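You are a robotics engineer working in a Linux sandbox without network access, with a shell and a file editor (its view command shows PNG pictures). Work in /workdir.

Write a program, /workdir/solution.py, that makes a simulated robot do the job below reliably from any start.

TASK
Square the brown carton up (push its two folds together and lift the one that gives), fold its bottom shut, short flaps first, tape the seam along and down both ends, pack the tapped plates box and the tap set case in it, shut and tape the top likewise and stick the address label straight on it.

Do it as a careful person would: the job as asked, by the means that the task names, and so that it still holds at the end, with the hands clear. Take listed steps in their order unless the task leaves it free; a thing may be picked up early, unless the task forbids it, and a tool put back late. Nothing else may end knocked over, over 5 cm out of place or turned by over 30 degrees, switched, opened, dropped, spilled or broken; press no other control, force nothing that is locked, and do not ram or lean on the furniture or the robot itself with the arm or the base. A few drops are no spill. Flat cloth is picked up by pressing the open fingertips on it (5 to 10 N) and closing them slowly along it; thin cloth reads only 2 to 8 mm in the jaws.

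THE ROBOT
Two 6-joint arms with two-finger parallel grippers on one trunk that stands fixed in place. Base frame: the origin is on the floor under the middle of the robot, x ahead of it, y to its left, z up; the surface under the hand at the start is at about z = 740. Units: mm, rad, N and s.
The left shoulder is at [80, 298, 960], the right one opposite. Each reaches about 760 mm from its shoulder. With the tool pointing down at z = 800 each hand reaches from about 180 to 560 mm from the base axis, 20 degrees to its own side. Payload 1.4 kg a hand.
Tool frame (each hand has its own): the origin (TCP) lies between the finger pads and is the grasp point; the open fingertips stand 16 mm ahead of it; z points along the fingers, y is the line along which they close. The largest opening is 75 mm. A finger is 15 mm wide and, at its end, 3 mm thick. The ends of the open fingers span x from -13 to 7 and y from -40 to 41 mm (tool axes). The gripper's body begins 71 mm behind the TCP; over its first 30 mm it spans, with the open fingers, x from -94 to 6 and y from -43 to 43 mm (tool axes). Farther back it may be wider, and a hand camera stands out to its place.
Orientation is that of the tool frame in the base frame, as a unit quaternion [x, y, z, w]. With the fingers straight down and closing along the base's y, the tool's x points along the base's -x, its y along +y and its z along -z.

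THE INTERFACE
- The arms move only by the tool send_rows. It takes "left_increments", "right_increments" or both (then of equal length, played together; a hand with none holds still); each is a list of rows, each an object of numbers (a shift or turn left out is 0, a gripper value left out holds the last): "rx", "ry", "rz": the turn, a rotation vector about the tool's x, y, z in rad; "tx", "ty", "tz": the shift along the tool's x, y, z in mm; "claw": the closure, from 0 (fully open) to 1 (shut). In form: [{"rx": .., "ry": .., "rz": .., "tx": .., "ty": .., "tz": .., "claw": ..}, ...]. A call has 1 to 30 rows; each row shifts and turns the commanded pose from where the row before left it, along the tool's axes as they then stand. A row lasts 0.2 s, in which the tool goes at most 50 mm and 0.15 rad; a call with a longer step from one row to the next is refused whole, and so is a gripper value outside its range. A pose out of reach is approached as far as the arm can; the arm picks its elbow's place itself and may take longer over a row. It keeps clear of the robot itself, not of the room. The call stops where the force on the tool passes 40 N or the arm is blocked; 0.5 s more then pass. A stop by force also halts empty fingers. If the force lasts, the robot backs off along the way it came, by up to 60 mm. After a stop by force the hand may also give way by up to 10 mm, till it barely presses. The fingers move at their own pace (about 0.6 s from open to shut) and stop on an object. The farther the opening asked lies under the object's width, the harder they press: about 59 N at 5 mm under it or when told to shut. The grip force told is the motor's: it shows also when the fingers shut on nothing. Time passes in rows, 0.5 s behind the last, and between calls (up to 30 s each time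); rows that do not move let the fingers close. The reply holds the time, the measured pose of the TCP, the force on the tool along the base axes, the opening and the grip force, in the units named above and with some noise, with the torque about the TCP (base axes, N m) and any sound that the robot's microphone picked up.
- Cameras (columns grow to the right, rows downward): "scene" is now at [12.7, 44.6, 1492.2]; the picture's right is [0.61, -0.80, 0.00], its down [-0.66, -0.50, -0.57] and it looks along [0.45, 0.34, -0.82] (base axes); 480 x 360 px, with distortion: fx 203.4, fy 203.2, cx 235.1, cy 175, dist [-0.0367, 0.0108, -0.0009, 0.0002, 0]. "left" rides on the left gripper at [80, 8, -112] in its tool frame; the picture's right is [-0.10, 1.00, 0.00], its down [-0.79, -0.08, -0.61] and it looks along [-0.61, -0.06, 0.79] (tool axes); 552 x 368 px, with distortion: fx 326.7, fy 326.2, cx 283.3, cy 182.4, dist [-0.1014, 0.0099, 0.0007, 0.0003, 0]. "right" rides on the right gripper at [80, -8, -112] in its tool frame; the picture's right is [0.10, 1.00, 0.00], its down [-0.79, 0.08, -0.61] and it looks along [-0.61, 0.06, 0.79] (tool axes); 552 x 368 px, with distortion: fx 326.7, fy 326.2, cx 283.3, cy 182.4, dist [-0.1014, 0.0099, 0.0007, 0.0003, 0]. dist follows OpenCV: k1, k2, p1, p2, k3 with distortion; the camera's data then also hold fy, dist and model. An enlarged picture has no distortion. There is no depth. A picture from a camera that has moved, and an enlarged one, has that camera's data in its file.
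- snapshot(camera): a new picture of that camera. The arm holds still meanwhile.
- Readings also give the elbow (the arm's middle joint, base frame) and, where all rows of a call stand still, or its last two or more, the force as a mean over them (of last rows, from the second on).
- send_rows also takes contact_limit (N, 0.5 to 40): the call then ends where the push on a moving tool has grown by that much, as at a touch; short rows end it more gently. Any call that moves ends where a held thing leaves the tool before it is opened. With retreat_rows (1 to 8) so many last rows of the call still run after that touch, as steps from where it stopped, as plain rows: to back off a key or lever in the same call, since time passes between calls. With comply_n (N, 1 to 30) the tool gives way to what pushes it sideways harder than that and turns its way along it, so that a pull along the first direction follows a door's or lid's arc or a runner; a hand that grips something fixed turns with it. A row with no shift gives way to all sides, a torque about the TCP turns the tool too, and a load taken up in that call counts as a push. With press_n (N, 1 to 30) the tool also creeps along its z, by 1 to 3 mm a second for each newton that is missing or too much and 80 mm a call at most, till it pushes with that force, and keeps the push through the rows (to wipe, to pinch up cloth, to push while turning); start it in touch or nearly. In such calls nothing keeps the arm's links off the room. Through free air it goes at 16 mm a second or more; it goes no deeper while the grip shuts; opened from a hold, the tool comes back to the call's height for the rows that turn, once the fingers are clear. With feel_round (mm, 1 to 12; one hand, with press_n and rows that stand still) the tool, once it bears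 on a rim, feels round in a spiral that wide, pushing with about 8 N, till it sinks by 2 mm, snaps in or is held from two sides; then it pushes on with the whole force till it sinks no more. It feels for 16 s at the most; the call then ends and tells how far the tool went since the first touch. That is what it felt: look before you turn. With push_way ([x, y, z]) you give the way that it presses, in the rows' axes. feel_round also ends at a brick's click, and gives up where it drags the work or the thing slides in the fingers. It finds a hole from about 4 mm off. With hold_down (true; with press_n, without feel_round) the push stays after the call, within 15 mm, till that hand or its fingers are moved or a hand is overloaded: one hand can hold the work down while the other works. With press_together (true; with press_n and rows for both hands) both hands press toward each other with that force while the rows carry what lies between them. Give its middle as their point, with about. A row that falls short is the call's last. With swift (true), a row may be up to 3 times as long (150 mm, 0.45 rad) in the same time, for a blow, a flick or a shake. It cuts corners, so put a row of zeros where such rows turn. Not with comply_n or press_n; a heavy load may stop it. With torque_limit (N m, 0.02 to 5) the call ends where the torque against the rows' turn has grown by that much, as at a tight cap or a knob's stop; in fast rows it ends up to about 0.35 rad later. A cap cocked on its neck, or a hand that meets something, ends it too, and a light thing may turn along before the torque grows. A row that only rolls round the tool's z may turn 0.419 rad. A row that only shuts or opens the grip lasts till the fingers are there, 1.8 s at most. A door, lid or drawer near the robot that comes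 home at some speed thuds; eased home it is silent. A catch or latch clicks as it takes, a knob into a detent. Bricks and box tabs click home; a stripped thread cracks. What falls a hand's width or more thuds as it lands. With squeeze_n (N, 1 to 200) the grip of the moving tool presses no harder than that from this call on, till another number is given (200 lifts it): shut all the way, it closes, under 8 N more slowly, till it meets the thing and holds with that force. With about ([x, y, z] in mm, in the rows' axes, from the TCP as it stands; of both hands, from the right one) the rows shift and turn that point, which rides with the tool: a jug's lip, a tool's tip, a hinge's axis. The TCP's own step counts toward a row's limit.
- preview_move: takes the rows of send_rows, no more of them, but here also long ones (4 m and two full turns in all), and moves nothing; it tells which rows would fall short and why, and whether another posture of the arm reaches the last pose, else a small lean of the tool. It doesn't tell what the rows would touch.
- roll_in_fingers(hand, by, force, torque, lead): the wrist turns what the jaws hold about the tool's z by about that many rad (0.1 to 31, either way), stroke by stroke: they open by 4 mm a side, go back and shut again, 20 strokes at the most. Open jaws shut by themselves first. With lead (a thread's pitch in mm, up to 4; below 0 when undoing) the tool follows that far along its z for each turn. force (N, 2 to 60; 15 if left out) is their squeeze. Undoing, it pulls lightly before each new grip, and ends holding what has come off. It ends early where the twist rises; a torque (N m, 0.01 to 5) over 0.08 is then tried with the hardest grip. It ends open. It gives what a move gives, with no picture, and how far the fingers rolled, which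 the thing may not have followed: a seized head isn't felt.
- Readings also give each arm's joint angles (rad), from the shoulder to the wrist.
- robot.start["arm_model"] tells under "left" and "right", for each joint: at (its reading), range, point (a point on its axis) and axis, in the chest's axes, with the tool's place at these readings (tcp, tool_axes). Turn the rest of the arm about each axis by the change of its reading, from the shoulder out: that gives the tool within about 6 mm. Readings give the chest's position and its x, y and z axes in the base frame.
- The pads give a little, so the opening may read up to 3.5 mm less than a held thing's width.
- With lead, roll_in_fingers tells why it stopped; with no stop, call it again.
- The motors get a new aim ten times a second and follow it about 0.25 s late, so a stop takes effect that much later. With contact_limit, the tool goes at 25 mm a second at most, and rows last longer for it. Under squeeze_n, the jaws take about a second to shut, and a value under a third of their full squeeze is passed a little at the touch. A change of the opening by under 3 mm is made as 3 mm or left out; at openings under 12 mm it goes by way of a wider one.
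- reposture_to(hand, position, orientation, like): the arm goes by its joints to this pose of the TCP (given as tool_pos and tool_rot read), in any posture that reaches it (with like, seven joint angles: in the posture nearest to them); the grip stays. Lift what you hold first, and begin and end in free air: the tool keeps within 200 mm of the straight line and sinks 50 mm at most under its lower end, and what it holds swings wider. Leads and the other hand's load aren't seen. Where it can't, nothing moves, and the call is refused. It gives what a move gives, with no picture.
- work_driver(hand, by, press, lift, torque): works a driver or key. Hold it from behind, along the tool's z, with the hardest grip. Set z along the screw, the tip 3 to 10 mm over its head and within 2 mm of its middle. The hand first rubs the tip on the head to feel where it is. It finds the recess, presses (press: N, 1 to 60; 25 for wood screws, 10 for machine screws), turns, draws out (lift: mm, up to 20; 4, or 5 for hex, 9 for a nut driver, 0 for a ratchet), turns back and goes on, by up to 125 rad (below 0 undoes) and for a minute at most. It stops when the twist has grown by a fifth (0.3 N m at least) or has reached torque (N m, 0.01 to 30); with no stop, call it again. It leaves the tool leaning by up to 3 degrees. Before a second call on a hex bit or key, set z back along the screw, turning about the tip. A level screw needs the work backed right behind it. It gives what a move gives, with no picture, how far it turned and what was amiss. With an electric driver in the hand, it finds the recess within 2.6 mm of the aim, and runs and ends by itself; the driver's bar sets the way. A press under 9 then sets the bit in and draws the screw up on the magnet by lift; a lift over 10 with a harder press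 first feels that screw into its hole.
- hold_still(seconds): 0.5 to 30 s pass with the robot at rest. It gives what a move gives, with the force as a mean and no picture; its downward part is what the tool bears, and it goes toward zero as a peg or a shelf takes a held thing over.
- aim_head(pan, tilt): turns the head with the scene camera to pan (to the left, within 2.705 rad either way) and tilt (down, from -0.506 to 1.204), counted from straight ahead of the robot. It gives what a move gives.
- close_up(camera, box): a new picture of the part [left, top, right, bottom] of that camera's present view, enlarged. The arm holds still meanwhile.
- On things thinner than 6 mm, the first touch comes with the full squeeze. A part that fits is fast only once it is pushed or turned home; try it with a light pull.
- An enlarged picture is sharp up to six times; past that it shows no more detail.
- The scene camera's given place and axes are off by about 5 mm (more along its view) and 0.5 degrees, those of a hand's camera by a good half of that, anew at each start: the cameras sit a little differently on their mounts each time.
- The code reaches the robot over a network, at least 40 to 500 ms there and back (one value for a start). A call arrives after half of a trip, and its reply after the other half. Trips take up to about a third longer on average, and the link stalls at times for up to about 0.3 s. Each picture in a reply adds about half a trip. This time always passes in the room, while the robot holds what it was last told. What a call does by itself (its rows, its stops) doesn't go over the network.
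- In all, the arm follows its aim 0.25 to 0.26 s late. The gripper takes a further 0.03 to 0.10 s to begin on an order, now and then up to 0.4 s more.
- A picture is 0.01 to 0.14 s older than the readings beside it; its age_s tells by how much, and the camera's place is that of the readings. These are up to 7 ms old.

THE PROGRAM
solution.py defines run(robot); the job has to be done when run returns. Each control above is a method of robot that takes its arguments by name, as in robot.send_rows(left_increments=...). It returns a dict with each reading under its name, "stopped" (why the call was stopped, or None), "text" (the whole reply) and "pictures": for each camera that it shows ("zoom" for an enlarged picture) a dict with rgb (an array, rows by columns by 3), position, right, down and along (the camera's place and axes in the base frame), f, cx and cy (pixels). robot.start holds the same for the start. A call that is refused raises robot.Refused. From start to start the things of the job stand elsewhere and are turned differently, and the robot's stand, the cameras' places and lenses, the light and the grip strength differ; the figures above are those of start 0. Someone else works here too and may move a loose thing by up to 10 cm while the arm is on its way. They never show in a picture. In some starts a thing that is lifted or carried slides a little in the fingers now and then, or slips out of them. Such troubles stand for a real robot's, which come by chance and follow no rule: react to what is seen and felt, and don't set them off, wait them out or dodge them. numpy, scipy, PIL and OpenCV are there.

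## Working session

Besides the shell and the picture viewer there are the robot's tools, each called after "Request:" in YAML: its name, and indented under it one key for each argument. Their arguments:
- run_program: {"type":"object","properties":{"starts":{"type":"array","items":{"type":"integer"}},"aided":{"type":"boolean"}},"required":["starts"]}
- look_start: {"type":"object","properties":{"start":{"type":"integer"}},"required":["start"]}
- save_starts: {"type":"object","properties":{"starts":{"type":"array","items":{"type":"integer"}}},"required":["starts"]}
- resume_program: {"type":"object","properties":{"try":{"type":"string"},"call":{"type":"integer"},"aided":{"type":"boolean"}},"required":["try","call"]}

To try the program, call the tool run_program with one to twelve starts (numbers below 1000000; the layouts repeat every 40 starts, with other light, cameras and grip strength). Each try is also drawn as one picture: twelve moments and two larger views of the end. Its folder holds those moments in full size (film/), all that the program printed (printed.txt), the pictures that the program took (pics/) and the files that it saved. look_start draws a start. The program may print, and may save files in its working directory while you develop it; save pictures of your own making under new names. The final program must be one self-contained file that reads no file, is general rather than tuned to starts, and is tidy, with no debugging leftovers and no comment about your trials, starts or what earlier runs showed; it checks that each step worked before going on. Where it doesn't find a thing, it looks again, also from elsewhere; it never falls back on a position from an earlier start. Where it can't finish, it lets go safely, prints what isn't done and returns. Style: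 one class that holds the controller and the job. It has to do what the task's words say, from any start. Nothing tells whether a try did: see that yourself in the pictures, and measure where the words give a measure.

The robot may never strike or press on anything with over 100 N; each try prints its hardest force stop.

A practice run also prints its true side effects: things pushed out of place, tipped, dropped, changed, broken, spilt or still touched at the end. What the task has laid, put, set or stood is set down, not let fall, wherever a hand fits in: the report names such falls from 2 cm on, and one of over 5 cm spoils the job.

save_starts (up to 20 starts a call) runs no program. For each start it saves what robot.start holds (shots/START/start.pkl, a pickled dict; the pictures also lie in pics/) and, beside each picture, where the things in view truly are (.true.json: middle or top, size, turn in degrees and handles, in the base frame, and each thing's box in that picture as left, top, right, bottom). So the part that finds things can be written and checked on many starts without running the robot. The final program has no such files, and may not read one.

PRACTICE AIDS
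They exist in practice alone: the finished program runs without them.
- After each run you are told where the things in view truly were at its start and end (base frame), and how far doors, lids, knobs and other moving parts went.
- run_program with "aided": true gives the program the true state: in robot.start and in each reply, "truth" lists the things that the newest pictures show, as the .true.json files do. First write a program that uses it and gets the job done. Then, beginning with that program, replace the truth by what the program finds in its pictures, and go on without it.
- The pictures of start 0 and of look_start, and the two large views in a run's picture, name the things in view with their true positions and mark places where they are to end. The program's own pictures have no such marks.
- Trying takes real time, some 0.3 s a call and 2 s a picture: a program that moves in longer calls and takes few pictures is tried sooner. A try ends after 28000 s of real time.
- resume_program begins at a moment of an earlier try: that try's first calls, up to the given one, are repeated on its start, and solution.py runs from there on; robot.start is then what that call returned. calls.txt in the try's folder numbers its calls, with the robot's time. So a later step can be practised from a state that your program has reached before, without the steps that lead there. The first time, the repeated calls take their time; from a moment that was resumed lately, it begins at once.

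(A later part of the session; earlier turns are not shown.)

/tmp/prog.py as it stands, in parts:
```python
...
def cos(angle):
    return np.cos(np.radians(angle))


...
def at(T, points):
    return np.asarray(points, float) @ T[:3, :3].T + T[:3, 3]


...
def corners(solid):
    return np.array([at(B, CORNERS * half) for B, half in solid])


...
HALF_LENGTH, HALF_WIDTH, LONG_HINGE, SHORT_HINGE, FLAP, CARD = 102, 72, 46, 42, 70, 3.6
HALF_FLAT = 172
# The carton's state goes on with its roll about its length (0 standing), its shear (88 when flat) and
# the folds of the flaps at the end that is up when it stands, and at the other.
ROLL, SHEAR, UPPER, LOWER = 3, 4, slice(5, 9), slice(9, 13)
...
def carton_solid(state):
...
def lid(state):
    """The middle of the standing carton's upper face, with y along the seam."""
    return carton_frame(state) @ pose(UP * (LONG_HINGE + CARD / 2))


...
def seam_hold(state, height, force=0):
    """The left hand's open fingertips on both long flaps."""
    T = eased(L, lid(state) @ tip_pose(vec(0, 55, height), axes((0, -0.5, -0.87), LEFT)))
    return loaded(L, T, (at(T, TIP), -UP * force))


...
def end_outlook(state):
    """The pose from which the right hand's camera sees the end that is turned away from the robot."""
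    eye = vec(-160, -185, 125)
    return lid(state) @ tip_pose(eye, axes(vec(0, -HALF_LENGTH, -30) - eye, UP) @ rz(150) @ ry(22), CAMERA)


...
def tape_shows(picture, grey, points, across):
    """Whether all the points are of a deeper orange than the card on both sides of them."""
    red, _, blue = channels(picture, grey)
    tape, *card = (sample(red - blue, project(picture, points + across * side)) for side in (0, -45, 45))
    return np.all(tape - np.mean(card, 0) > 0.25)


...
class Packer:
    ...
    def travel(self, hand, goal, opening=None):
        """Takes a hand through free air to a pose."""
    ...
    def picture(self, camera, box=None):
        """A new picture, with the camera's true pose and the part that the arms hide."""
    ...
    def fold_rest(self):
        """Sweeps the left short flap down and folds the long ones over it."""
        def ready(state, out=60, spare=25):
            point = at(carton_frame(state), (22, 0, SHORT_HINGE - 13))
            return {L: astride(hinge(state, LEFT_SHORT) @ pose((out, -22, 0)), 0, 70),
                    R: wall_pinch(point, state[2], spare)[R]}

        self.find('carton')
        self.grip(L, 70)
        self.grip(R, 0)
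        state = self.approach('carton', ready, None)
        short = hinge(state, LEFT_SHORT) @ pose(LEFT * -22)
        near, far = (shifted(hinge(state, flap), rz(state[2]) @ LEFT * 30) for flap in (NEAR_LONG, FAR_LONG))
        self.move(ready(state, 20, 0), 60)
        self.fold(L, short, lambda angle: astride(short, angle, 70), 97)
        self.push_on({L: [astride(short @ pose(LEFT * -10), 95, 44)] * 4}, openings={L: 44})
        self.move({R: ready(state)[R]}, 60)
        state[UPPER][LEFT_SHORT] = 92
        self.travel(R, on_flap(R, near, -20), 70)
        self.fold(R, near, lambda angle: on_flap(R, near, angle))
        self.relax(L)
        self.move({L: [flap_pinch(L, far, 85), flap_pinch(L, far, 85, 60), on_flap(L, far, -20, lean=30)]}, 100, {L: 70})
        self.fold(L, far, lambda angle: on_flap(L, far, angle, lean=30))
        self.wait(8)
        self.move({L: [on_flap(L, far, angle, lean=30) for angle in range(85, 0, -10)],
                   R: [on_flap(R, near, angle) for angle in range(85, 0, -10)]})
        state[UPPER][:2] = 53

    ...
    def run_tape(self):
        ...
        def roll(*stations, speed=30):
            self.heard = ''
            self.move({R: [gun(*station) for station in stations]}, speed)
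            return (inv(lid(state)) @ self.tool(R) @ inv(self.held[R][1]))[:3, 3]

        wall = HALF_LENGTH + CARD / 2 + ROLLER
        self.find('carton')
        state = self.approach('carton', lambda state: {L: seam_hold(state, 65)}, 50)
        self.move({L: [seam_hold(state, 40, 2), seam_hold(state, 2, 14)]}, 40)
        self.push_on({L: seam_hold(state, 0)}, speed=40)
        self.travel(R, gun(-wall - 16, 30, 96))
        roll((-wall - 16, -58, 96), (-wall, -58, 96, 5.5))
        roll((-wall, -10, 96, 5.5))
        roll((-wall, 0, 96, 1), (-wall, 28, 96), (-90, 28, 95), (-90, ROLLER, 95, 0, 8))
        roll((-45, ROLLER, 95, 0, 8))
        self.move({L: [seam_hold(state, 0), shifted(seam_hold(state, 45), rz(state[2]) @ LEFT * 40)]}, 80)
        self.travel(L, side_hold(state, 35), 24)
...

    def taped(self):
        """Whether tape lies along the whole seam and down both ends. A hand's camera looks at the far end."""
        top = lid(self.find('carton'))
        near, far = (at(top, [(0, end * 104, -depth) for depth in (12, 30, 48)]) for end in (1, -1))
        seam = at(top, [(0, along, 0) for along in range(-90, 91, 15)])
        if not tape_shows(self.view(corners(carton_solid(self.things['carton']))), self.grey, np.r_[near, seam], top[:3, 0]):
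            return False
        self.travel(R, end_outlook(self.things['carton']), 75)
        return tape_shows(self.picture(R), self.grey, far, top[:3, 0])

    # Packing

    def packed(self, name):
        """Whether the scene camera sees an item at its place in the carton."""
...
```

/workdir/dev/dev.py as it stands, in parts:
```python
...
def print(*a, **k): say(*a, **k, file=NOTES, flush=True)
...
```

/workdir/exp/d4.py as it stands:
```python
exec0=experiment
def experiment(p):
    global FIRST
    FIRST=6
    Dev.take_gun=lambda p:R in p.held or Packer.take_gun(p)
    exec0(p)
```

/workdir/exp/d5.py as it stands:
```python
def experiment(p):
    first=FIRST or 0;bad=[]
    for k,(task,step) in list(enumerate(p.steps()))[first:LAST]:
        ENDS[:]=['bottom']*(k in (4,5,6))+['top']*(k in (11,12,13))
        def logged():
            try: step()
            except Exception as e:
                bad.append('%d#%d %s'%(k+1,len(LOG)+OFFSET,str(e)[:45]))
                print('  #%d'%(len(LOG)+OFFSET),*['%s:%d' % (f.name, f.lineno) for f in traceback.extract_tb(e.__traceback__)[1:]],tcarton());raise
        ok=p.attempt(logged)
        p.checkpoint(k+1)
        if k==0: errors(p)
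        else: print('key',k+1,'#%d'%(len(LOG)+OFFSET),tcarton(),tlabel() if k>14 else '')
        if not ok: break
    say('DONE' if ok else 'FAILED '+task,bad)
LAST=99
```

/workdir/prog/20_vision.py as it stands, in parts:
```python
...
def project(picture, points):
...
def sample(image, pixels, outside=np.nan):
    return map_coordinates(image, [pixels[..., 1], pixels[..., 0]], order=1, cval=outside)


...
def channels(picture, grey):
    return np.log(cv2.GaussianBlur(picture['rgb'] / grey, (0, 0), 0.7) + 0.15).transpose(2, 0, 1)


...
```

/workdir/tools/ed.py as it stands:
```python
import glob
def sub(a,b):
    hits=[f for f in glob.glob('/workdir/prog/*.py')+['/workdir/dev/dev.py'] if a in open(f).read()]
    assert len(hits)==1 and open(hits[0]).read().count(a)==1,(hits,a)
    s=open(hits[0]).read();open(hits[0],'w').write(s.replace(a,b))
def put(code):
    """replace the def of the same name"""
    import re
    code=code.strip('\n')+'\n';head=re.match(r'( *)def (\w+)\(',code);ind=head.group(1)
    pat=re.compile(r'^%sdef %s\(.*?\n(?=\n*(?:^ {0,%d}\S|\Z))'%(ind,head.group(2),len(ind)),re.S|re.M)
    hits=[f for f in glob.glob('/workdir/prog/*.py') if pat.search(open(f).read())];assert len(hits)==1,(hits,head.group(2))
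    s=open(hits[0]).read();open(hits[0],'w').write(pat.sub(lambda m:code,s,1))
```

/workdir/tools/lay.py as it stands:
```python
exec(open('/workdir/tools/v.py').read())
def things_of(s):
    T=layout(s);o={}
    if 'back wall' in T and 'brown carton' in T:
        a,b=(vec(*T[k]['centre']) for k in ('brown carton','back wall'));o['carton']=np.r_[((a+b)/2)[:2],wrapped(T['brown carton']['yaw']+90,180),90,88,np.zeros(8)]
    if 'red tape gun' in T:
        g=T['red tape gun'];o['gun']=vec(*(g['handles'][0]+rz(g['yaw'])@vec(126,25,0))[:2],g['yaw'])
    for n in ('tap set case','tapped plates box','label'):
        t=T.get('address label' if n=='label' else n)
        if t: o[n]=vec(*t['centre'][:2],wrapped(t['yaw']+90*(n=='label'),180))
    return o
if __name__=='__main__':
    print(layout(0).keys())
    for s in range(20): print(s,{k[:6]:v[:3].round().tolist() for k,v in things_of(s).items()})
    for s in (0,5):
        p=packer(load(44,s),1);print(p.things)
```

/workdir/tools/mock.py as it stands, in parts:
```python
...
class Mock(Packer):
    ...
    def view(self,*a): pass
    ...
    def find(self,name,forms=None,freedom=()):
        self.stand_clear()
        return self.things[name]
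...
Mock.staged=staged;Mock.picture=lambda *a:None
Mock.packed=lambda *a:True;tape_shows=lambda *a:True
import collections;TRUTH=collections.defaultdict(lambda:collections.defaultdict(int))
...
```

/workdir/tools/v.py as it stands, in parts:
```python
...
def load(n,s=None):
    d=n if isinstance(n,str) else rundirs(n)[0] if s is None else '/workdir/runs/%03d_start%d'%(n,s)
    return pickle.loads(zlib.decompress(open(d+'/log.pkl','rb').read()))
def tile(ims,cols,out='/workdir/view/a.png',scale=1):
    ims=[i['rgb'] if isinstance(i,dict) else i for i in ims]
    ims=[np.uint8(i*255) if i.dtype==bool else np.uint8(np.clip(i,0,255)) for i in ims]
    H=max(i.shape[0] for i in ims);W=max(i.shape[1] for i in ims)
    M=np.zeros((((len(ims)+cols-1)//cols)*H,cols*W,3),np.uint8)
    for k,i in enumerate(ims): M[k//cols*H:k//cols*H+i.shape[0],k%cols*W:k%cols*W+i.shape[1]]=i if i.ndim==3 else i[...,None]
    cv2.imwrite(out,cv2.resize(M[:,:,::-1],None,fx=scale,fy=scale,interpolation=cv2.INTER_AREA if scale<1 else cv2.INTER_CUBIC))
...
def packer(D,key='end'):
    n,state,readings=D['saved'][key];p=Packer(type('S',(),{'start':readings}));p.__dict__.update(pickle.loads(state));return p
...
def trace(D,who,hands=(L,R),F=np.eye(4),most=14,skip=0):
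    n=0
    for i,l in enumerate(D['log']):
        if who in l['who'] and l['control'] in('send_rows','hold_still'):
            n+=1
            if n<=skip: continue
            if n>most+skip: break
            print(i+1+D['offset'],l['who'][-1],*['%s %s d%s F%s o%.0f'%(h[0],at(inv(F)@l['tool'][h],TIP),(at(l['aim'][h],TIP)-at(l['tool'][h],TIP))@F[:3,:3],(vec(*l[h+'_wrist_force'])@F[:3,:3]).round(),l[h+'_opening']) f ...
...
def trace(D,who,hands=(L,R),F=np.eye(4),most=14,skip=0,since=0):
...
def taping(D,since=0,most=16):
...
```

Request:
resume_program:
  try: "070_start1"
  call: 341
  aided: true

```text
start 1: the program ran to its end; ended at 1121 s after 151 calls; force stops 0; side effects: none; picture: runs/072_start1/film.png
truly, at the start (base frame, mm): brown carton middle [423.0, -47.0, 742.0], turned -80.0 degrees; tapped plates box middle [333.0, 189.0, 762.0], turned -58.0 degrees; brown carton inside top [384.0, -54.0, 813.0], turned -80.0 degrees; tap set case middle [476.0, 280.0, 754.0], turned -118.0 degrees; address label middle [607.0, 229.0, 815.0], turned -92.0 degrees; brown carton left bottom flap middle [342.0, -31.0, 748.0], turned to 0.0 degrees (shut 90.0, open 0.0); brown carton front bottom flap middle [343.0, -61.0, 742.0], turned to 0.0 degrees (shut 90.0, open 0.0); brown carton back bottom flap middle [366.0, -199.0, 751.0], turned to 0.0 degrees (shut 90.0, open 0.0); brown carton left wall middle [418.0, -18.0, 748.0], turned to 2.0 degrees (shut 90.0, open 0.0); brown carton left top flap middle [495.0, -5.0, 748.0], turned to 0.0 degrees (shut 90.0, open 0.0); label feeder middle [633.0, 227.0, 777.0], turned -92.0 degrees; brown carton back wall middle [446.0, -185.0, 751.0], turned to 178.0 degrees (shut 90.0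, open 0.0); brown carton front top flap middle [503.0, -34.0, 742.0], turned to 0.0 degrees (shut 90.0, open 0.0); brown carton back top flap middle [527.0, -172.0, 751.0], turned to 0.0 degrees (shut 90.0, open 0.0); red tape gun middle [431.0, -356.0, 769.0], turned 13.0 degrees; leaflet middle [695.0, -73.0, 873.0], turned -91.0 degrees
truly, at the end (base frame, mm): brown carton middle [391.0, -125.0, 856.0], turned -31.0 degrees; tapped plates box middle [361.0, 422.0, 762.0], turned 1.0 degrees; brown carton inside top [427.0, -63.0, 896.0], turned -31.0 degrees; tap set case middle [357.0, 541.0, 754.0], turned -180.0 degrees; address label middle [607.0, 229.0, 815.0], turned -92.0 degrees
truly, parts that move: brown carton left bottom flap turns from 90 (shut) to 0 (open) degrees: 0 at the start, 0 to 90 on the way, 90 at the end; brown carton front bottom flap turns from 90 (shut) to 0 (open) degrees: 0 at the start, 0 to 90.4 on the way, 90.2 at the end; brown carton back bottom flap turns from 90 (shut) to 0 (open) degrees: 0 at the start, 0 to 90.4 on the way, 90.3 at the end; brown carton left wall turns from 90 (shut) to 0 (open) degrees: 2 at the start, 2 to 88.3 on the way, 88.3 at the end; brown carton left top flap turns from 90 (shut) to 0 (open) degrees: 0 at the start, 0 to 1.3 on the way, 1.2 at the end; brown carton back wall turns from 90 (shut) to 0 (open) degrees: 178 at the start, 91.7 to 178 on the way, 91.7 at the end; brown carton front top flap turns from 90 (shut) to 0 (open) degrees: 0 at the start, 0 to 3.7 on the way, 1.4 at the end; brown carton back top flap turns from 90 (shut) to 0 (open) degrees: 0 at the start, -3.8 to 1.8 on the way, -1 at the end
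FAILED tape the bottom ['7#378 the tape has a gap', '7#429 the tape has a gap', '7#480 the tape has a gap']
```

```bash
cd /workdir && cat runs/072_start1/notes.txt
```

```text
  #378 tape:1500 [406. -44. 856.] yaw 59 tilt 90 wall [88.3] [90, 90, 90, 91]
Trouble: the tape has a gap
  #429 tape:1500 [418. -54. 856.] yaw 59 tilt 90 wall [88.3] [90, 90, 90, 91]
Trouble: the tape has a gap
  #480 tape:1500 [429. -64. 856.] yaw 59 tilt 90 wall [88.3] [90, 90, 90, 91]
Trouble: the tape has a gap
key 7 #487 [429. -64. 856.] yaw 59 tilt 90 wall [] [90, 90, 90, 91] STALE 
calls 151 pics 21 cpu 10
```

```bash
cd /workdir && cat > /tmp/a.py <<'E'
exec(open('/workdir/tools/v.py').read())
D=load(72);taping(D,0,13)
F=lid(D['pics'][0]['things']['carton'])
trace(D,'run_tape',(L,),F,22,3)
P=[q for q in D['pics'] if 372<q['n']<=378];print([(q['camera'],q['n']) for q in P])
tile(P[-2:],2,scale=1.3)
E
python3 /tmp/a.py; ./show tape_shows
```

```text
[407.5 -43.5  58.4]
350 roller [3 -108 -56] d [-5 69 20] F [1 -7 -4] handle err [6 -2 6]  w[88.3]
351 roller [2 -107 -6] d [-4 68 19] F [-1 -5 -4] handle err [6 -2 6] rip w[88.3]
352 roller [-7 -92 5] d [-3 -10 -4] F [1 -2 5] handle err [6 1 8] rip w[88.3]
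353 roller [-2 -58 5] d [-8 2 -5] F [0 -2 4] handle err [7 1 7] rip w[88.3]
358 roller [-2 34 5] d [-19 12 -14] F [1 -2 4] handle err [5 2 6] rip, rip, rip, rip w[88.3]
359 roller [-5 84 6] d [-6 16 -13] F [-1 0 3] handle err [4 4 4] rip, rip, rip w[88.3]
360 roller [1 127 -21] d [3 -9 14] F [-1 0 -5] handle err [3 5 2] rip w[88.3]
361 roller [-3 109 -18] d [-4 -18 19] F [1 3 -5] handle err [3 8 2] rip w[88.3]
362 roller [-1 105 -18] d [-25 -47 35] F [1 7 -3] handle err [3 9 2]  w[88.3]
363 roller [1 106 -61] d [-27 -48 34] F [0 6 -3] handle err [3 8 4] rip, rip w[88.3]
364 roller [3 108 -61] d [-11 -33 22] F [0 4 -4] handle err [3 8 3] snap w[88.3]
365 roller [1 152 46] d [8 -8 14] F [-1 -1 -5] handle err [4 5 2]  w[88.3]
399 roller [3 -121 -55] d [-8 81 19] F [-1 -5 -5] handle err [6 -2 7]  [416. -55. 856.] y59.0
347 move l[-5 58 -4] d[5 26 -19] F[0 3 24] o49 w[88.3]
348 move l[-6 57 -1] d[3 21 -18] F[1 5 24] o49 w[88.3]
349 travel l[-6 56 -1] d[3 21 -18] F[1 6 24] o49 w[88.3]
350 move l[-6 56 -1] d[3 21 -18] F[1 3 24] o49 w[88.3]
351 move l[-6 56 -1] d[3 21 -18] F[0 4 23] o49 w[88.3]
352 move l[-6 56 -1] d[3 21 -18] F[1 3 23] o49 w[88.3]
353 move l[-6 56 -1] d[3 21 -18] F[2 3 22] o49 w[88.3]
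354 move l[-7 89 44] d[0 4 1] F[0 -2 0] o50 w[88.3]
355 travel l[374 55 77] d[-3 2 0] F[-1 0 0] o24 w[88.3]
356 travel l[62 30 32] d[-1 2 0] F[1 -2 0] o24 w[88.3]
357 move l[45 28 -5] d[26 21 -41] F[2 2 26] o24 w[88.3]
358 move l[45 29 -5] d[27 21 -41] F[1 2 25] o24 w[88.3]
359 move l[44 29 -5] d[27 21 -41] F[2 1 26] o24 w[88.3]
360 move l[44 28 -5] d[27 21 -41] F[1 1 25] o24 w[88.3]
361 move l[44 28 -5] d[27 21 -41] F[2 1 26] o24 w[88.3]
362 move l[44 28 -5] d[27 21 -41] F[2 1 25] o24 w[88.3]
363 move l[44 28 -5] d[27 21 -41] F[1 2 26] o24 w[88.3]
364 move l[44 28 -4] d[27 21 -41] F[2 1 26] o24 w[88.3]
365 move l[44 28 -4] d[27 21 -41] F[2 2 26] o24 w[88.3]
366 move l[61 31 32] d[0 2 1] F[1 -1 0] o24 w[88.3]
367 travel l[61 31 31] d[0 2 1] F[0 0 0] o24 w[88.3]
368 travel l[368 399 91] d[0 3 -1] F[1 0 0] o24 w[]
[('scene', 375), ('scene', 376), ('right', 378)]
def tape_shows(picture, grey, points, across):
    """Whether all the points are of a deeper orange than the card on both sides of them."""
    red, _, blue = channels(picture, grey)
    tape, *card = (sample(red - blue, project(picture, points + across * side)) for side in (0, -45, 45))
    return np.all(tape - np.mean(card, 0) > 0.25)
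```

View /workdir/view/a.png

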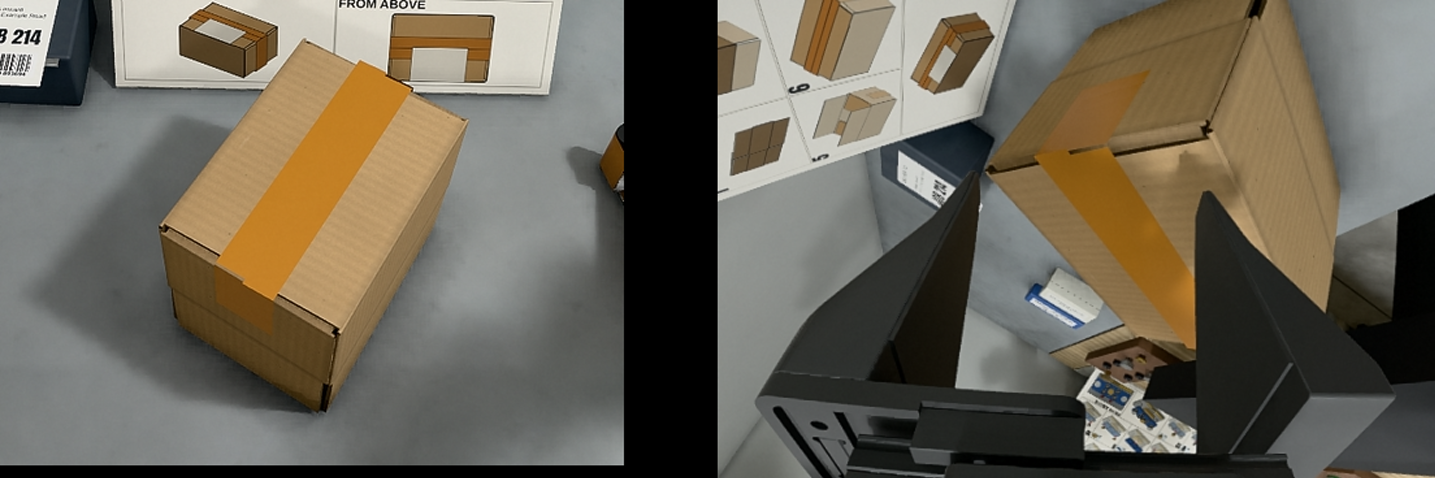

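```bash
cd /workdir && sed -n 44,70p prog/20_vision.py; cat > /tmp/a.py <<'E'
exec(open('/workdir/tools/v.py').read())
np.set_printoptions(precision=2)
for run,s in ((72,1),(57,0),(58,0),(69,1)):
  try: D=load(run,s)
  except Exception as e: continue
  p=packer(D)
  for q in D['pics']:
    l=D['log'][q['n']-1-D['offset']]
    if 'taped' in l['who'] and 'find' not in l['who']:
        top=lid(q['things']['carton']);end=1 if q['camera']=='scene' else -1
        pts=at(top,[(0,end*104,-d) for d in (12,30,48,75)]+[(0,0,0)])
        r,g,b=channels(q,p.grey);o=[]
        for im in (r-b,r-g):
            t,*c=(sample(im,project(q,pts+top[:3,0]*k)) for k in (0,-45,45));o.append(t-np.mean(c,0))
        print(run,q['n'],q['camera'],*o)
E
python3 /tmp/a.py
```

```text
def table_colour(picture):
    """The colour that grey has in this light."""
    pixels = picture['rgb'][silhouette(picture, [(pose((520, 50, TABLE)), vec(220, 520, 1))])] + 1.0
    return pixels[np.argsort(pixels[:, 0] / pixels[:, 2])][len(pixels) // 10:len(pixels) // 2].mean(0)


def channels(picture, grey):
    return np.log(cv2.GaussianBlur(picture['rgb'] / grey, (0, 0), 0.7) + 0.15).transpose(2, 0, 1)


def colour_mask(picture, name, grey):
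    red, green, blue = channels(picture, grey)
    mask = {'carton': (red - blue > 0.34) & (red - green < 0.65), 'gun': red - green > 0.65,
            'tap set case': blue - red > 0.3}[name]
    return binary_opening(binary_fill_holes(mask & ~picture['hidden']), iterations=2)


def tape_shows(picture, grey, points, across):
    """Whether all the points are of a deeper orange than the card on both sides of them."""
    red, _, blue = channels(picture, grey)
    tape, *card = (sample(red - blue, project(picture, points + across * side)) for side in (0, -45, 45))
    return np.all(tape - np.mean(card, 0) > 0.25)


def spread(points, states):
72 376 scene [0.52 0.43 0.44 0.01 0.86] [ 0.15  0.13  0.12 -0.    0.19]
72 378 right [ 0.17  0.17  0.21 -0.03  0.99] [ 0.11  0.11  0.12 -0.01  0.27]
72 427 scene [ 0.48  0.44  0.43 -0.01  0.86] [0.13 0.13 0.13 0.   0.2 ]
72 429 right [ 0.17  0.15  0.17 -0.03  1.  ] [ 0.1   0.1   0.1  -0.01  0.28]
72 478 scene [ 0.49  0.44  0.43 -0.02  0.88] [0.14 0.13 0.14 0.   0.2 ]
72 480 right [ 0.15  0.13  0.14 -0.02  1.01] [ 0.1   0.1   0.09 -0.    0.28]
57 564 scene [0.53 0.43 0.49 0.38 1.04] [0.14 0.12 0.14 0.11 0.19]
57 566 right [0.38 0.37 0.48 0.35 1.17] [0.14 0.15 0.14 0.13 0.27]
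69 377 scene [0.5  0.01 0.03 0.01 0.85] [ 0.14 -0.    0.01  0.    0.2 ]
69 425 scene [ 0.64 -0.   -0.   -0.02  0.89] [ 0.14 -0.01  0.01 -0.    0.2 ]
69 473 scene [ 0.63  0.6   0.01 -0.01  0.88] [0.16 0.15 0.   0.   0.2 ]
```

```bash
cd /workdir && cat > /tmp/e.py <<'E'
exec(open('tools/ed.py').read())
put('''def tape_shows(picture, grey, points, across):
    """For each point, whether it is of a deeper orange than the card on both sides of it."""
    red, green, _ = channels(picture, grey)
    tape, card = (np.median([sample(red - green, project(picture, points + across * side)) for side in sides], 0)
                  for sides in ((-12, -6, 0, 6, 12), (-52, -46, -40, 40, 46, 52)))
    return tape - card > 0.045
''')
put('''    def taped(self):
        """Whether tape lies along the whole seam and down both ends. A hand's camera looks at the far end."""
        state = self.find('carton')
        top = lid(state)
        near, far = (at(top, [(0, end * 104, -depth) for depth in (12, 30, 48)]) for end in (1, -1))
        seam = at(top, [(0, along, 0) for along in range(-90, 91, 15)])
        shows = tape_shows(self.view(corners(carton_solid(state))), self.grey, np.r_[near, seam], top[:3, 0])
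        state[UPPER][:2] = 90 if shows.mean() > 0.2 else LONG_REST
        if not shows.all():
            return False
        self.travel(R, end_outlook(state), 75)
        return tape_shows(self.picture(R), self.grey, far, top[:3, 0]).all()
''')
sub("state[UPPER][:2] = 53","state[UPPER][:2] = LONG_REST")
sub("HALF_FLAT = 172\n","HALF_FLAT = 172\nLONG_REST = 53  # the fold to which a long flap springs back\n")
sub("[seam_hold(state, 40, 2), seam_hold(state, 2, 14)]","[seam_hold(state, 66 * cos(state[UPPER][0]), 2), seam_hold(state, 2, 14)]")
E
python3 /tmp/e.py; sed -i 's/tape_shows=lambda \*a:True/tape_shows=lambda *a:np.ones(3,bool)/' tools/mock.py; ./build -r 070_start1 gun exp/d5.py exp/d4.py
```

```text
resume 070_start1 341
```

Request:
resume_program:
  try: "070_start1"
  call: 341
  aided: true

```text
start 1: the program ran to its end; ended at 1426 s after 265 calls; force stops 0; side effects: none; picture: runs/073_start1/film.png
truly, at the start (base frame, mm): brown carton middle [423.0, -47.0, 742.0], turned -80.0 degrees; tapped plates box middle [333.0, 189.0, 762.0], turned -58.0 degrees; brown carton inside top [384.0, -54.0, 813.0], turned -80.0 degrees; tap set case middle [476.0, 280.0, 754.0], turned -118.0 degrees; address label middle [607.0, 229.0, 815.0], turned -92.0 degrees; brown carton left bottom flap middle [342.0, -31.0, 748.0], turned to 0.0 degrees (shut 90.0, open 0.0); brown carton front bottom flap middle [343.0, -61.0, 742.0], turned to 0.0 degrees (shut 90.0, open 0.0); brown carton back bottom flap middle [366.0, -199.0, 751.0], turned to 0.0 degrees (shut 90.0, open 0.0); brown carton left wall middle [418.0, -18.0, 748.0], turned to 2.0 degrees (shut 90.0, open 0.0); brown carton left top flap middle [495.0, -5.0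, 748.0], turned to 0.0 degrees (shut 90.0, open 0.0); label feeder middle [633.0, 227.0, 777.0], turned -92.0 degrees; brown carton back wall middle [446.0, -185.0, 751.0], turned to 178.0 degrees (shut 90.0, open 0.0); brown carton front top flap middle [503.0, -34.0, 742.0], turned to 0.0 degrees (shut 90.0, open 0.0); brown carton back top flap middle [527.0, -172.0, 751.0], turned to 0.0 degrees (shut 90.0, open 0.0); red tape gun middle [431.0, -356.0, 769.0], turned 13.0 degrees; leaflet middle [695.0, -73.0, 873.0], turned -91.0 degrees
truly, at the end (base frame, mm): brown carton middle [448.0, 21.0, 787.0], turned -35.0 degrees; tapped plates box middle [374.0, -53.0, 769.0], turned -36.0 degrees; address label middle [425.0, -16.0, 835.0], turned -124.0 degrees
truly, parts that move: brown carton left bottom flap turns from 90 (shut) to 0 (open) degrees: 0 at the start, 0 to 90 on the way, 89.7 at the end; brown carton front bottom flap turns from 90 (shut) to 0 (open) degrees: 0 at the start, 0 to 90.4 on the way, 90 at the end; brown carton back bottom flap turns from 90 (shut) to 0 (open) degrees: 0 at the start, 0 to 90.4 on the way, 90 at the end; brown carton left wall turns from 90 (shut) to 0 (open) degrees: 2 at the start, 2 to 88.3 on the way, 88.3 at the end; brown carton left top flap turns from 90 (shut) to 0 (open) degrees: 0 at the start, -0.2 to 95.8 on the way, 90 at the end; brown carton back wall turns from 90 (shut) to 0 (open) degrees: 178 at the start, 91.7 to 178 on the way, 91.7 at the end; brown carton front top flap turns from 90 (shut) to 0 (open) degrees: 0 at the start, 0 to 90.4 on the way, 90.3 at the end; brown carton back top flap turns from 90 (shut) to 0 (open) degrees: 0 at the start, -1.3 to 90.4 on the way, 90.2 at the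 end
DONE []
```

```bash
cd /workdir && cat runs/073_start1/notes.txt
```

```text
key 7 #378 [406. -44. 856.] yaw 59 tilt 90 wall [88.3] [90, 90, 90, 91] 
key 8 #415 [415.   -2.5 787. ] yaw -4 tilt 90 wall []  STALE 
key 9 #425 [408.5 -30.5 787. ] yaw 57 tilt 90 wall []  STALE 
key 10 #440 [408.5 -30.5 787. ] yaw 57 tilt 90 wall []  STALE 
key 11 #455 [408.5 -30.5 787. ] yaw 57 tilt 90 wall []  STALE 
key 12 #476 [407. -32. 787.] yaw 57 tilt 90 wall [88.3] [1, 0, 1, 93] 
key 13 #514 [407. -38. 787.] yaw 55 tilt 90 wall [88.3] [50, 50, 88, 93] 
key 14 #558 [407.  -38.5 787. ] yaw 55 tilt 90 wall [88.3] [90, 90, 90, 93] 
key 15 #568 [407.  -38.5 787. ] yaw 55 tilt 90 wall [88.3]  
key 16 #585 [408. -39. 787.] yaw 55 tilt 90 wall [88.3]  [425.0, -16.0, 835.0] yaw -124.0 tilt 0 z [835.0, 835.0]
key 17 #601 [408. -39. 787.] yaw 55 tilt 90 wall []  STALE [425.0, -16.0, 835.0] yaw -124.0 tilt 0 z [835.0, 835.0]
calls 265 pics 49 cpu 17
```

View /workdir/runs/073_start1/film.png

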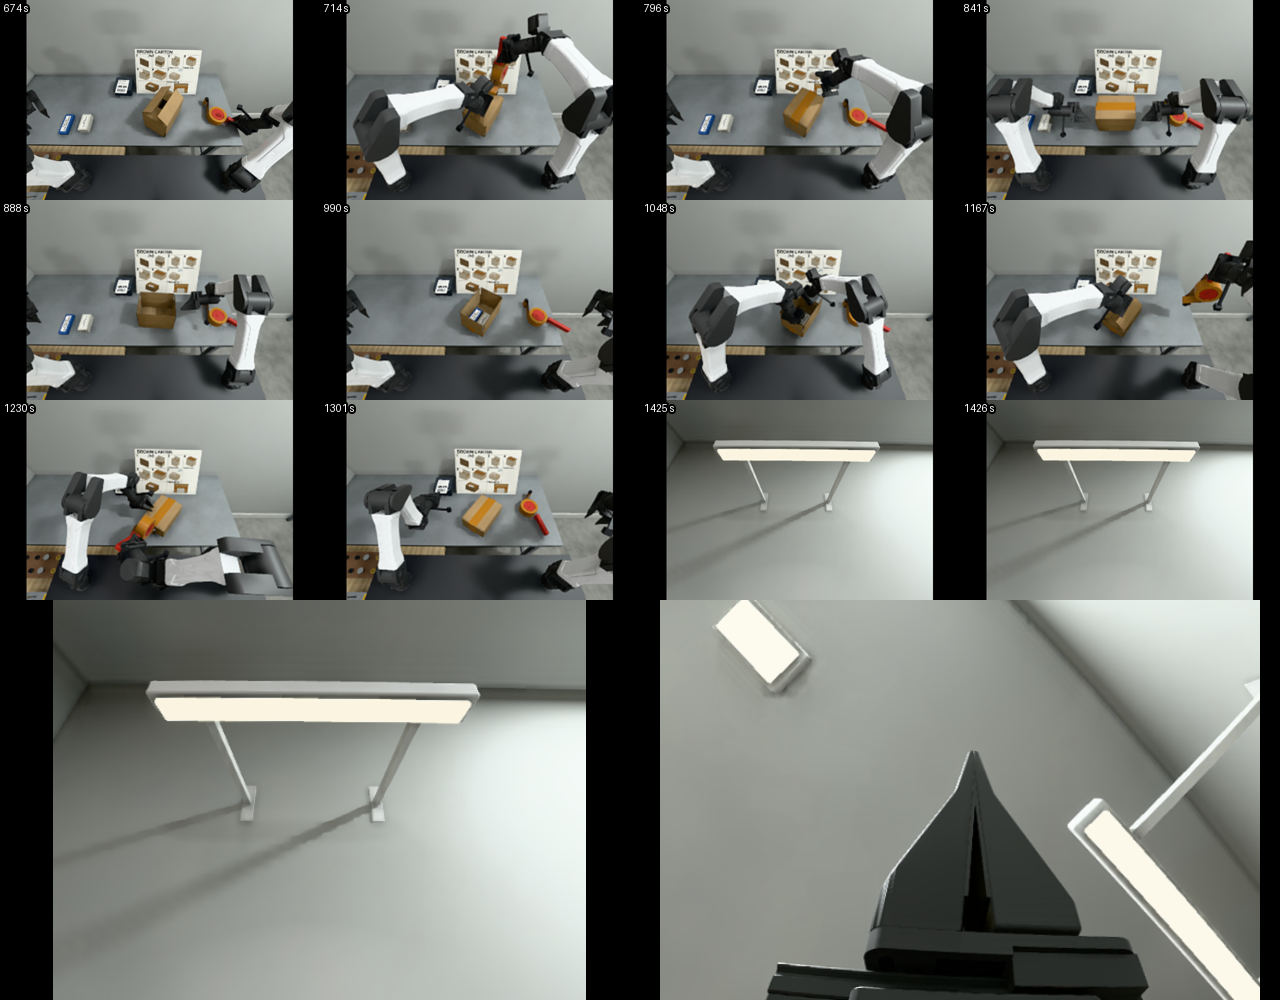

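```bash
cd /workdir; ./build exp/d5.py
```

```text
(no output)
```

Request:
run_program:
  starts: [2,3,4,5]
  aided: true

```text
start 2: the program ran to its end; ended at 397 s after 263 calls; force stops 1, the hardest at 40 N; side effects: none; picture: runs/074_start2/film.png
truly, at the start (base frame, mm): brown carton middle [378.0, -17.0, 742.0], turned -93.0 degrees; tapped plates box middle [326.0, 169.0, 762.0], turned -92.0 degrees; brown carton inside top [339.0, -15.0, 813.0], turned -93.0 degrees; tap set case middle [424.0, 304.0, 754.0], turned -127.0 degrees; address label middle [584.0, 254.0, 815.0], turned -79.0 degrees; brown carton front bottom flap middle [297.0, -13.0, 742.0], turned to 0.0 degrees (shut 90.0, open 0.0); brown carton left bottom flap middle [302.0, 17.0, 748.0], turned to 0.0 degrees (shut 90.0, open 0.0); brown carton back bottom flap middle [289.0, -153.0, 751.0], turned to 0.0 degrees (shut 90.0, open 0.0); brown carton left wall middle [380.0, 13.0, 748.0], turned to 2.0 degrees (shut 90.0, open 0.0); brown carton back wall middle [371.0, -157.0, 751.0], turned to 178.0 degrees (shut 90.0, open 0.0); brown carton left top flap middle [457.0, 9.0, 748.0], turned to 0.0 degrees (shut 90.0, open 0.0); brown carton front top flap middle [459.0, -22.0, 742.0], turned to 0.0 degrees (shut 90.0, open 0.0); brown carton back top flap middle [452.0, -161.0, 751.0], turned to 0.0 degrees (shut 90.0, open 0.0); label feeder middle [610.0, 259.0, 777.0], turned -79.0 degrees; leaflet middle [688.0, -75.0, 873.0], turned -90.0 degrees; red tape gun middle [451.0, -382.0, 769.0], turned 12.0 degrees
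truly, at the end (base frame, mm): tapped plates box middle [370.0, 460.0, 762.0], turned -180.0 degrees; brown carton inside top [365.0, 145.0, 813.0], turned -108.0 degrees; tap set case middle [367.0, 341.0, 754.0], turned -180.0 degrees; address label middle [584.0, 254.0, 815.0], turned -79.0 degrees
truly, parts that move: brown carton front bottom flap turns from 90 (shut) to 0 (open) degrees: 0 at the start, 0 to 0.5 on the way, 0.4 at the end; brown carton left bottom flap turns from 90 (shut) to 0 (open) degrees: 0 at the start, 0 to 0 on the way, 0 at the end; brown carton back bottom flap turns from 90 (shut) to 0 (open) degrees: 0 at the start, 0 to 0 on the way, 0 at the end; brown carton left wall turns from 90 (shut) to 0 (open) degrees: 2 at the start, 2 to 60.4 on the way, 16.1 at the end; brown carton back wall turns from 90 (shut) to 0 (open) degrees: 178 at the start, 119.6 to 178 on the way, 164.2 at the end; brown carton left top flap turns from 90 (shut) to 0 (open) degrees: 0 at the start, 0 to 0 on the way, 0 at the end; brown carton front top flap turns from 90 (shut) to 0 (open) degrees: 0 at the start, 0 to 1.2 on the way, 1 at the end; brown carton back top flap turns from 90 (shut) to 0 (open) degrees: 0 at the start, 0 to 0 on the way, 0 at the end
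FAILED square the carton ['2#188 stopped in row 14 (right hand): the force on ', '2#221 the carton does not stay where it is seen', '2#252 the carton does not stay where it is seen']

start 3: the program ran to its end; ended at 1030 s after 425 calls; force stops 0; side effects: tape gun on the floor; picture: runs/074_start3/film.png
truly, at the start (base frame, mm): brown carton middle [389.0, -120.0, 742.0], turned -83.0 degrees; tapped plates box middle [368.0, 230.0, 762.0], turned 86.0 degrees; brown carton inside top [349.0, -125.0, 813.0], turned -83.0 degrees; tap set case middle [467.0, 98.0, 754.0], turned -8.0 degrees; address label middle [495.0, 268.0, 815.0], turned -94.0 degrees; knurled thumb nut middle [213.0, 508.0, 773.0], turned 0.0 degrees; thick washer middle [213.0, 451.0, 774.0], turned 0.0 degrees; brown carton left bottom flap middle [308.0, -100.0, 748.0], turned to 0.0 degrees (shut 90.0, open 0.0); brown carton front bottom flap middle [308.0, -130.0, 742.0], turned to 0.0 degrees (shut 90.0, open 0.0); jig parts board middle [183.0, 565.0, 759.0], turned 0.0 degrees; brown carton left wall middle [385.0, -90.0, 748.0], turned to 2.0 degrees (shut 90.0, open 0.0); brown carton left top flap middle [462.0, -81.0, 748.0], turned to 0.0 degrees (shut 90.0, open 0.0); brown carton back bottom flap middle [325.0, -269.0, 751.0], turned to 0.0 degrees (shut 90.0, open 0.0); brown carton front top flap middle [469.0, -110.0, 742.0], turned to 0.0 degrees (shut 90.0, open 0.0); brown carton back wall middle [406.0, -259.0, 751.0], turned to 178.0 degrees (shut 90.0, open 0.0); brown carton back top flap middle [486.0, -249.0, 751.0], turned to 0.0 degrees (shut 90.0, open 0.0)
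truly, at the end (base frame, mm): brown carton middle [316.0, -71.0, 856.0], turned -37.0 degrees; tapped plates box middle [368.0, 230.0, 762.0], turned 86.0 degrees; brown carton inside top [360.0, -13.0, 896.0], turned -37.0 degrees; tap set case middle [329.0, 423.0, 754.0], turned 18.0 degrees; address label middle [495.0, 268.0, 815.0], turned -94.0 degrees
truly, parts that move: brown carton left bottom flap turns from 90 (shut) to 0 (open) degrees: 0 at the start, -1.4 to 102.7 on the way, 90 at the end; brown carton front bottom flap turns from 90 (shut) to 0 (open) degrees: 0 at the start, 0 to 90.4 on the way, 90.3 at the end; brown carton left wall turns from 90 (shut) to 0 (open) degrees: 2 at the start, 2 to 134.3 on the way, 87.2 at the end; brown carton left top flap turns from 90 (shut) to 0 (open) degrees: 0 at the start, 0 to 3.2 on the way, 1.2 at the end; brown carton back bottom flap turns from 90 (shut) to 0 (open) degrees: 0 at the start, -0.1 to 90.4 on the way, 90.3 at the end; brown carton front top flap turns from 90 (shut) to 0 (open) degrees: 0 at the start, -0.8 to 11.4 on the way, 1.4 at the end; brown carton back wall turns from 90 (shut) to 0 (open) degrees: 178 at the start, 45.7 to 178 on the way, 92.8 at the end; brown carton back top flap turns from 90 (shut) to 0 (open) degrees: 0 at the start, -2.5 to 4.8 on the way, -1.3 at the end
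FAILED tape the bottom ['2#149 stopped in row 22 (left hand): the held thing', '7#331 the tape has a gap', '7#376 the tape has a gap', '7#412 stopped in row 21 (right hand): the held thin']

start 4: the program ran to its end; ended at 1261 s after 577 calls; force stops 0; side effects: none; picture: runs/074_start4/film.png
truly, at the start (base frame, mm): brown carton middle [361.0, 48.0, 742.0], turned -57.0 degrees; tapped plates box middle [264.0, 300.0, 762.0], turned 23.0 degrees; brown carton inside top [327.0, 27.0, 813.0], turned -57.0 degrees; tap set case middle [441.0, 233.0, 754.0], turned 19.0 degrees; address label middle [570.0, 259.0, 815.0], turned -96.0 degrees; brown carton left bottom flap middle [279.0, 32.0, 748.0], turned to 0.0 degrees (shut 90.0, open 0.0); brown carton front bottom flap middle [292.0, 5.0, 742.0], turned to 0.0 degrees (shut 90.0, open 0.0); brown carton left wall middle [344.0, 74.0, 748.0], turned to 2.0 degrees (shut 90.0, open 0.0); brown carton back bottom flap middle [367.0, -113.0, 751.0], turned to 0.0 degrees (shut 90.0, open 0.0); brown carton back wall middle [436.0, -70.0, 751.0], turned to 178.0 degrees (shut 90.0, open 0.0); brown carton left top flap middle [410.0, 115.0, 748.0], turned to 0.0 degrees (shut 90.0, open 0.0); brown carton front top flap middle [429.0, 92.0, 742.0], turned to 0.0 degrees (shut 90.0, open 0.0); brown carton back top flap middle [504.0, -26.0, 751.0], turned to 0.0 degrees (shut 90.0, open 0.0); label feeder middle [596.0, 256.0, 777.0], turned -96.0 degrees; knurled thumb nut middle [103.0, 558.0, 773.0], turned 0.0 degrees; jig parts board middle [133.0, 615.0, 759.0], turned 0.0 degrees
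truly, at the end (base frame, mm): brown carton middle [448.0, 16.0, 787.0], turned -34.0 degrees; tapped plates box middle [374.0, -60.0, 769.0], turned -35.0 degrees; address label middle [426.0, -22.0, 835.0], turned -123.0 degrees
truly, parts that move: brown carton left bottom flap turns from 90 (shut) to 0 (open) degrees: 0 at the start, -0.8 to 100.2 on the way, 89.7 at the end; brown carton front bottom flap turns from 90 (shut) to 0 (open) degrees: 0 at the start, 0 to 90.4 on the way, 90 at the end; brown carton left wall turns from 90 (shut) to 0 (open) degrees: 2 at the start, 2 to 135 on the way, 88.3 at the end; brown carton back bottom flap turns from 90 (shut) to 0 (open) degrees: 0 at the start, 0 to 90.4 on the way, 90 at the end; brown carton back wall turns from 90 (shut) to 0 (open) degrees: 178 at the start, 45 to 178 on the way, 91.7 at the end; brown carton left top flap turns from 90 (shut) to 0 (open) degrees: 0 at the start, 0 to 99.6 on the way, 90 at the end; brown carton front top flap turns from 90 (shut) to 0 (open) degrees: 0 at the start, -0.3 to 90.4 on the way, 90.3 at the end; brown carton back top flap turns from 90 (shut) to 0 (open) degrees: 0 at the start, -1 to 90.4 on the way, 90.2 at the end
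DONE []

start 5: the program ran to its end; ended at 572 s after 305 calls; force stops 1, the hardest at 86 N; side effects: none; picture: runs/074_start5/film.png
truly, at the start (base frame, mm): brown carton middle [443.0, -65.0, 742.0], turned -84.0 degrees; tapped plates box middle [319.0, 178.0, 762.0], turned 157.0 degrees; brown carton inside top [404.0, -69.0, 813.0], turned -84.0 degrees; tap set case middle [498.0, 132.0, 754.0], turned 133.0 degrees; address label middle [625.0, 240.0, 815.0], turned -73.0 degrees; brown carton left bottom flap middle [363.0, -44.0, 748.0], turned to 0.0 degrees (shut 90.0, open 0.0); brown carton front bottom flap middle [363.0, -74.0, 742.0], turned to 0.0 degrees (shut 90.0, open 0.0); brown carton back bottom flap middle [378.0, -213.0, 751.0], turned to 0.0 degrees (shut 90.0, open 0.0); brown carton left wall middle [440.0, -35.0, 748.0], turned to 2.0 degrees (shut 90.0, open 0.0); label feeder middle [650.0, 247.0, 777.0], turned -73.0 degrees; brown carton back wall middle [459.0, -204.0, 751.0], turned to 178.0 degrees (shut 90.0, open 0.0); brown carton left top flap middle [517.0, -26.0, 748.0], turned to 0.0 degrees (shut 90.0, open 0.0); brown carton front top flap middle [524.0, -56.0, 742.0], turned to 0.0 degrees (shut 90.0, open 0.0); brown carton back top flap middle [540.0, -195.0, 751.0], turned to 0.0 degrees (shut 90.0, open 0.0); knurled thumb nut middle [153.0, 508.0, 773.0], turned 0.0 degrees; red tape gun middle [478.0, -390.0, 769.0], turned 6.0 degrees
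truly, at the end (base frame, mm): brown carton middle [458.0, 126.0, 742.0], turned -118.0 degrees; tapped plates box middle [367.0, 379.0, 762.0], turned 180.0 degrees; brown carton inside top [423.0, 144.0, 813.0], turned -118.0 degrees; tap set case middle [365.0, 499.0, 754.0], turned -179.0 degrees; address label middle [625.0, 240.0, 815.0], turned -73.0 degrees
truly, parts that move: brown carton left bottom flap turns from 90 (shut) to 0 (open) degrees: 0 at the start, 0 to 0.4 on the way, 0.4 at the end; brown carton front bottom flap turns from 90 (shut) to 0 (open) degrees: 0 at the start, 0 to 1.1 on the way, 0.6 at the end; brown carton back bottom flap turns from 90 (shut) to 0 (open) degrees: 0 at the start, 0 to 0.5 on the way, 0.5 at the end; brown carton left wall turns from 90 (shut) to 0 (open) degrees: 2 at the start, 2 to 61.1 on the way, 13.4 at the end; brown carton back wall turns from 90 (shut) to 0 (open) degrees: 178 at the start, 118.9 to 178 on the way, 166.6 at the end; brown carton left top flap turns from 90 (shut) to 0 (open) degrees: 0 at the start, 0 to 0 on the way, 0 at the end; brown carton front top flap turns from 90 (shut) to 0 (open) degrees: 0 at the start, 0 to 1.1 on the way, 0.9 at the end; brown carton back top flap turns from 90 (shut) to 0 (open) degrees: 0 at the start, 0 to 0 on the way, 0 at the end
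FAILED square the carton ['2#193 stopped in row 15 (right hand): the force on ', '2#263 the carton does not stay where it is seen', '2#294 the carton does not stay where it is seen']
```

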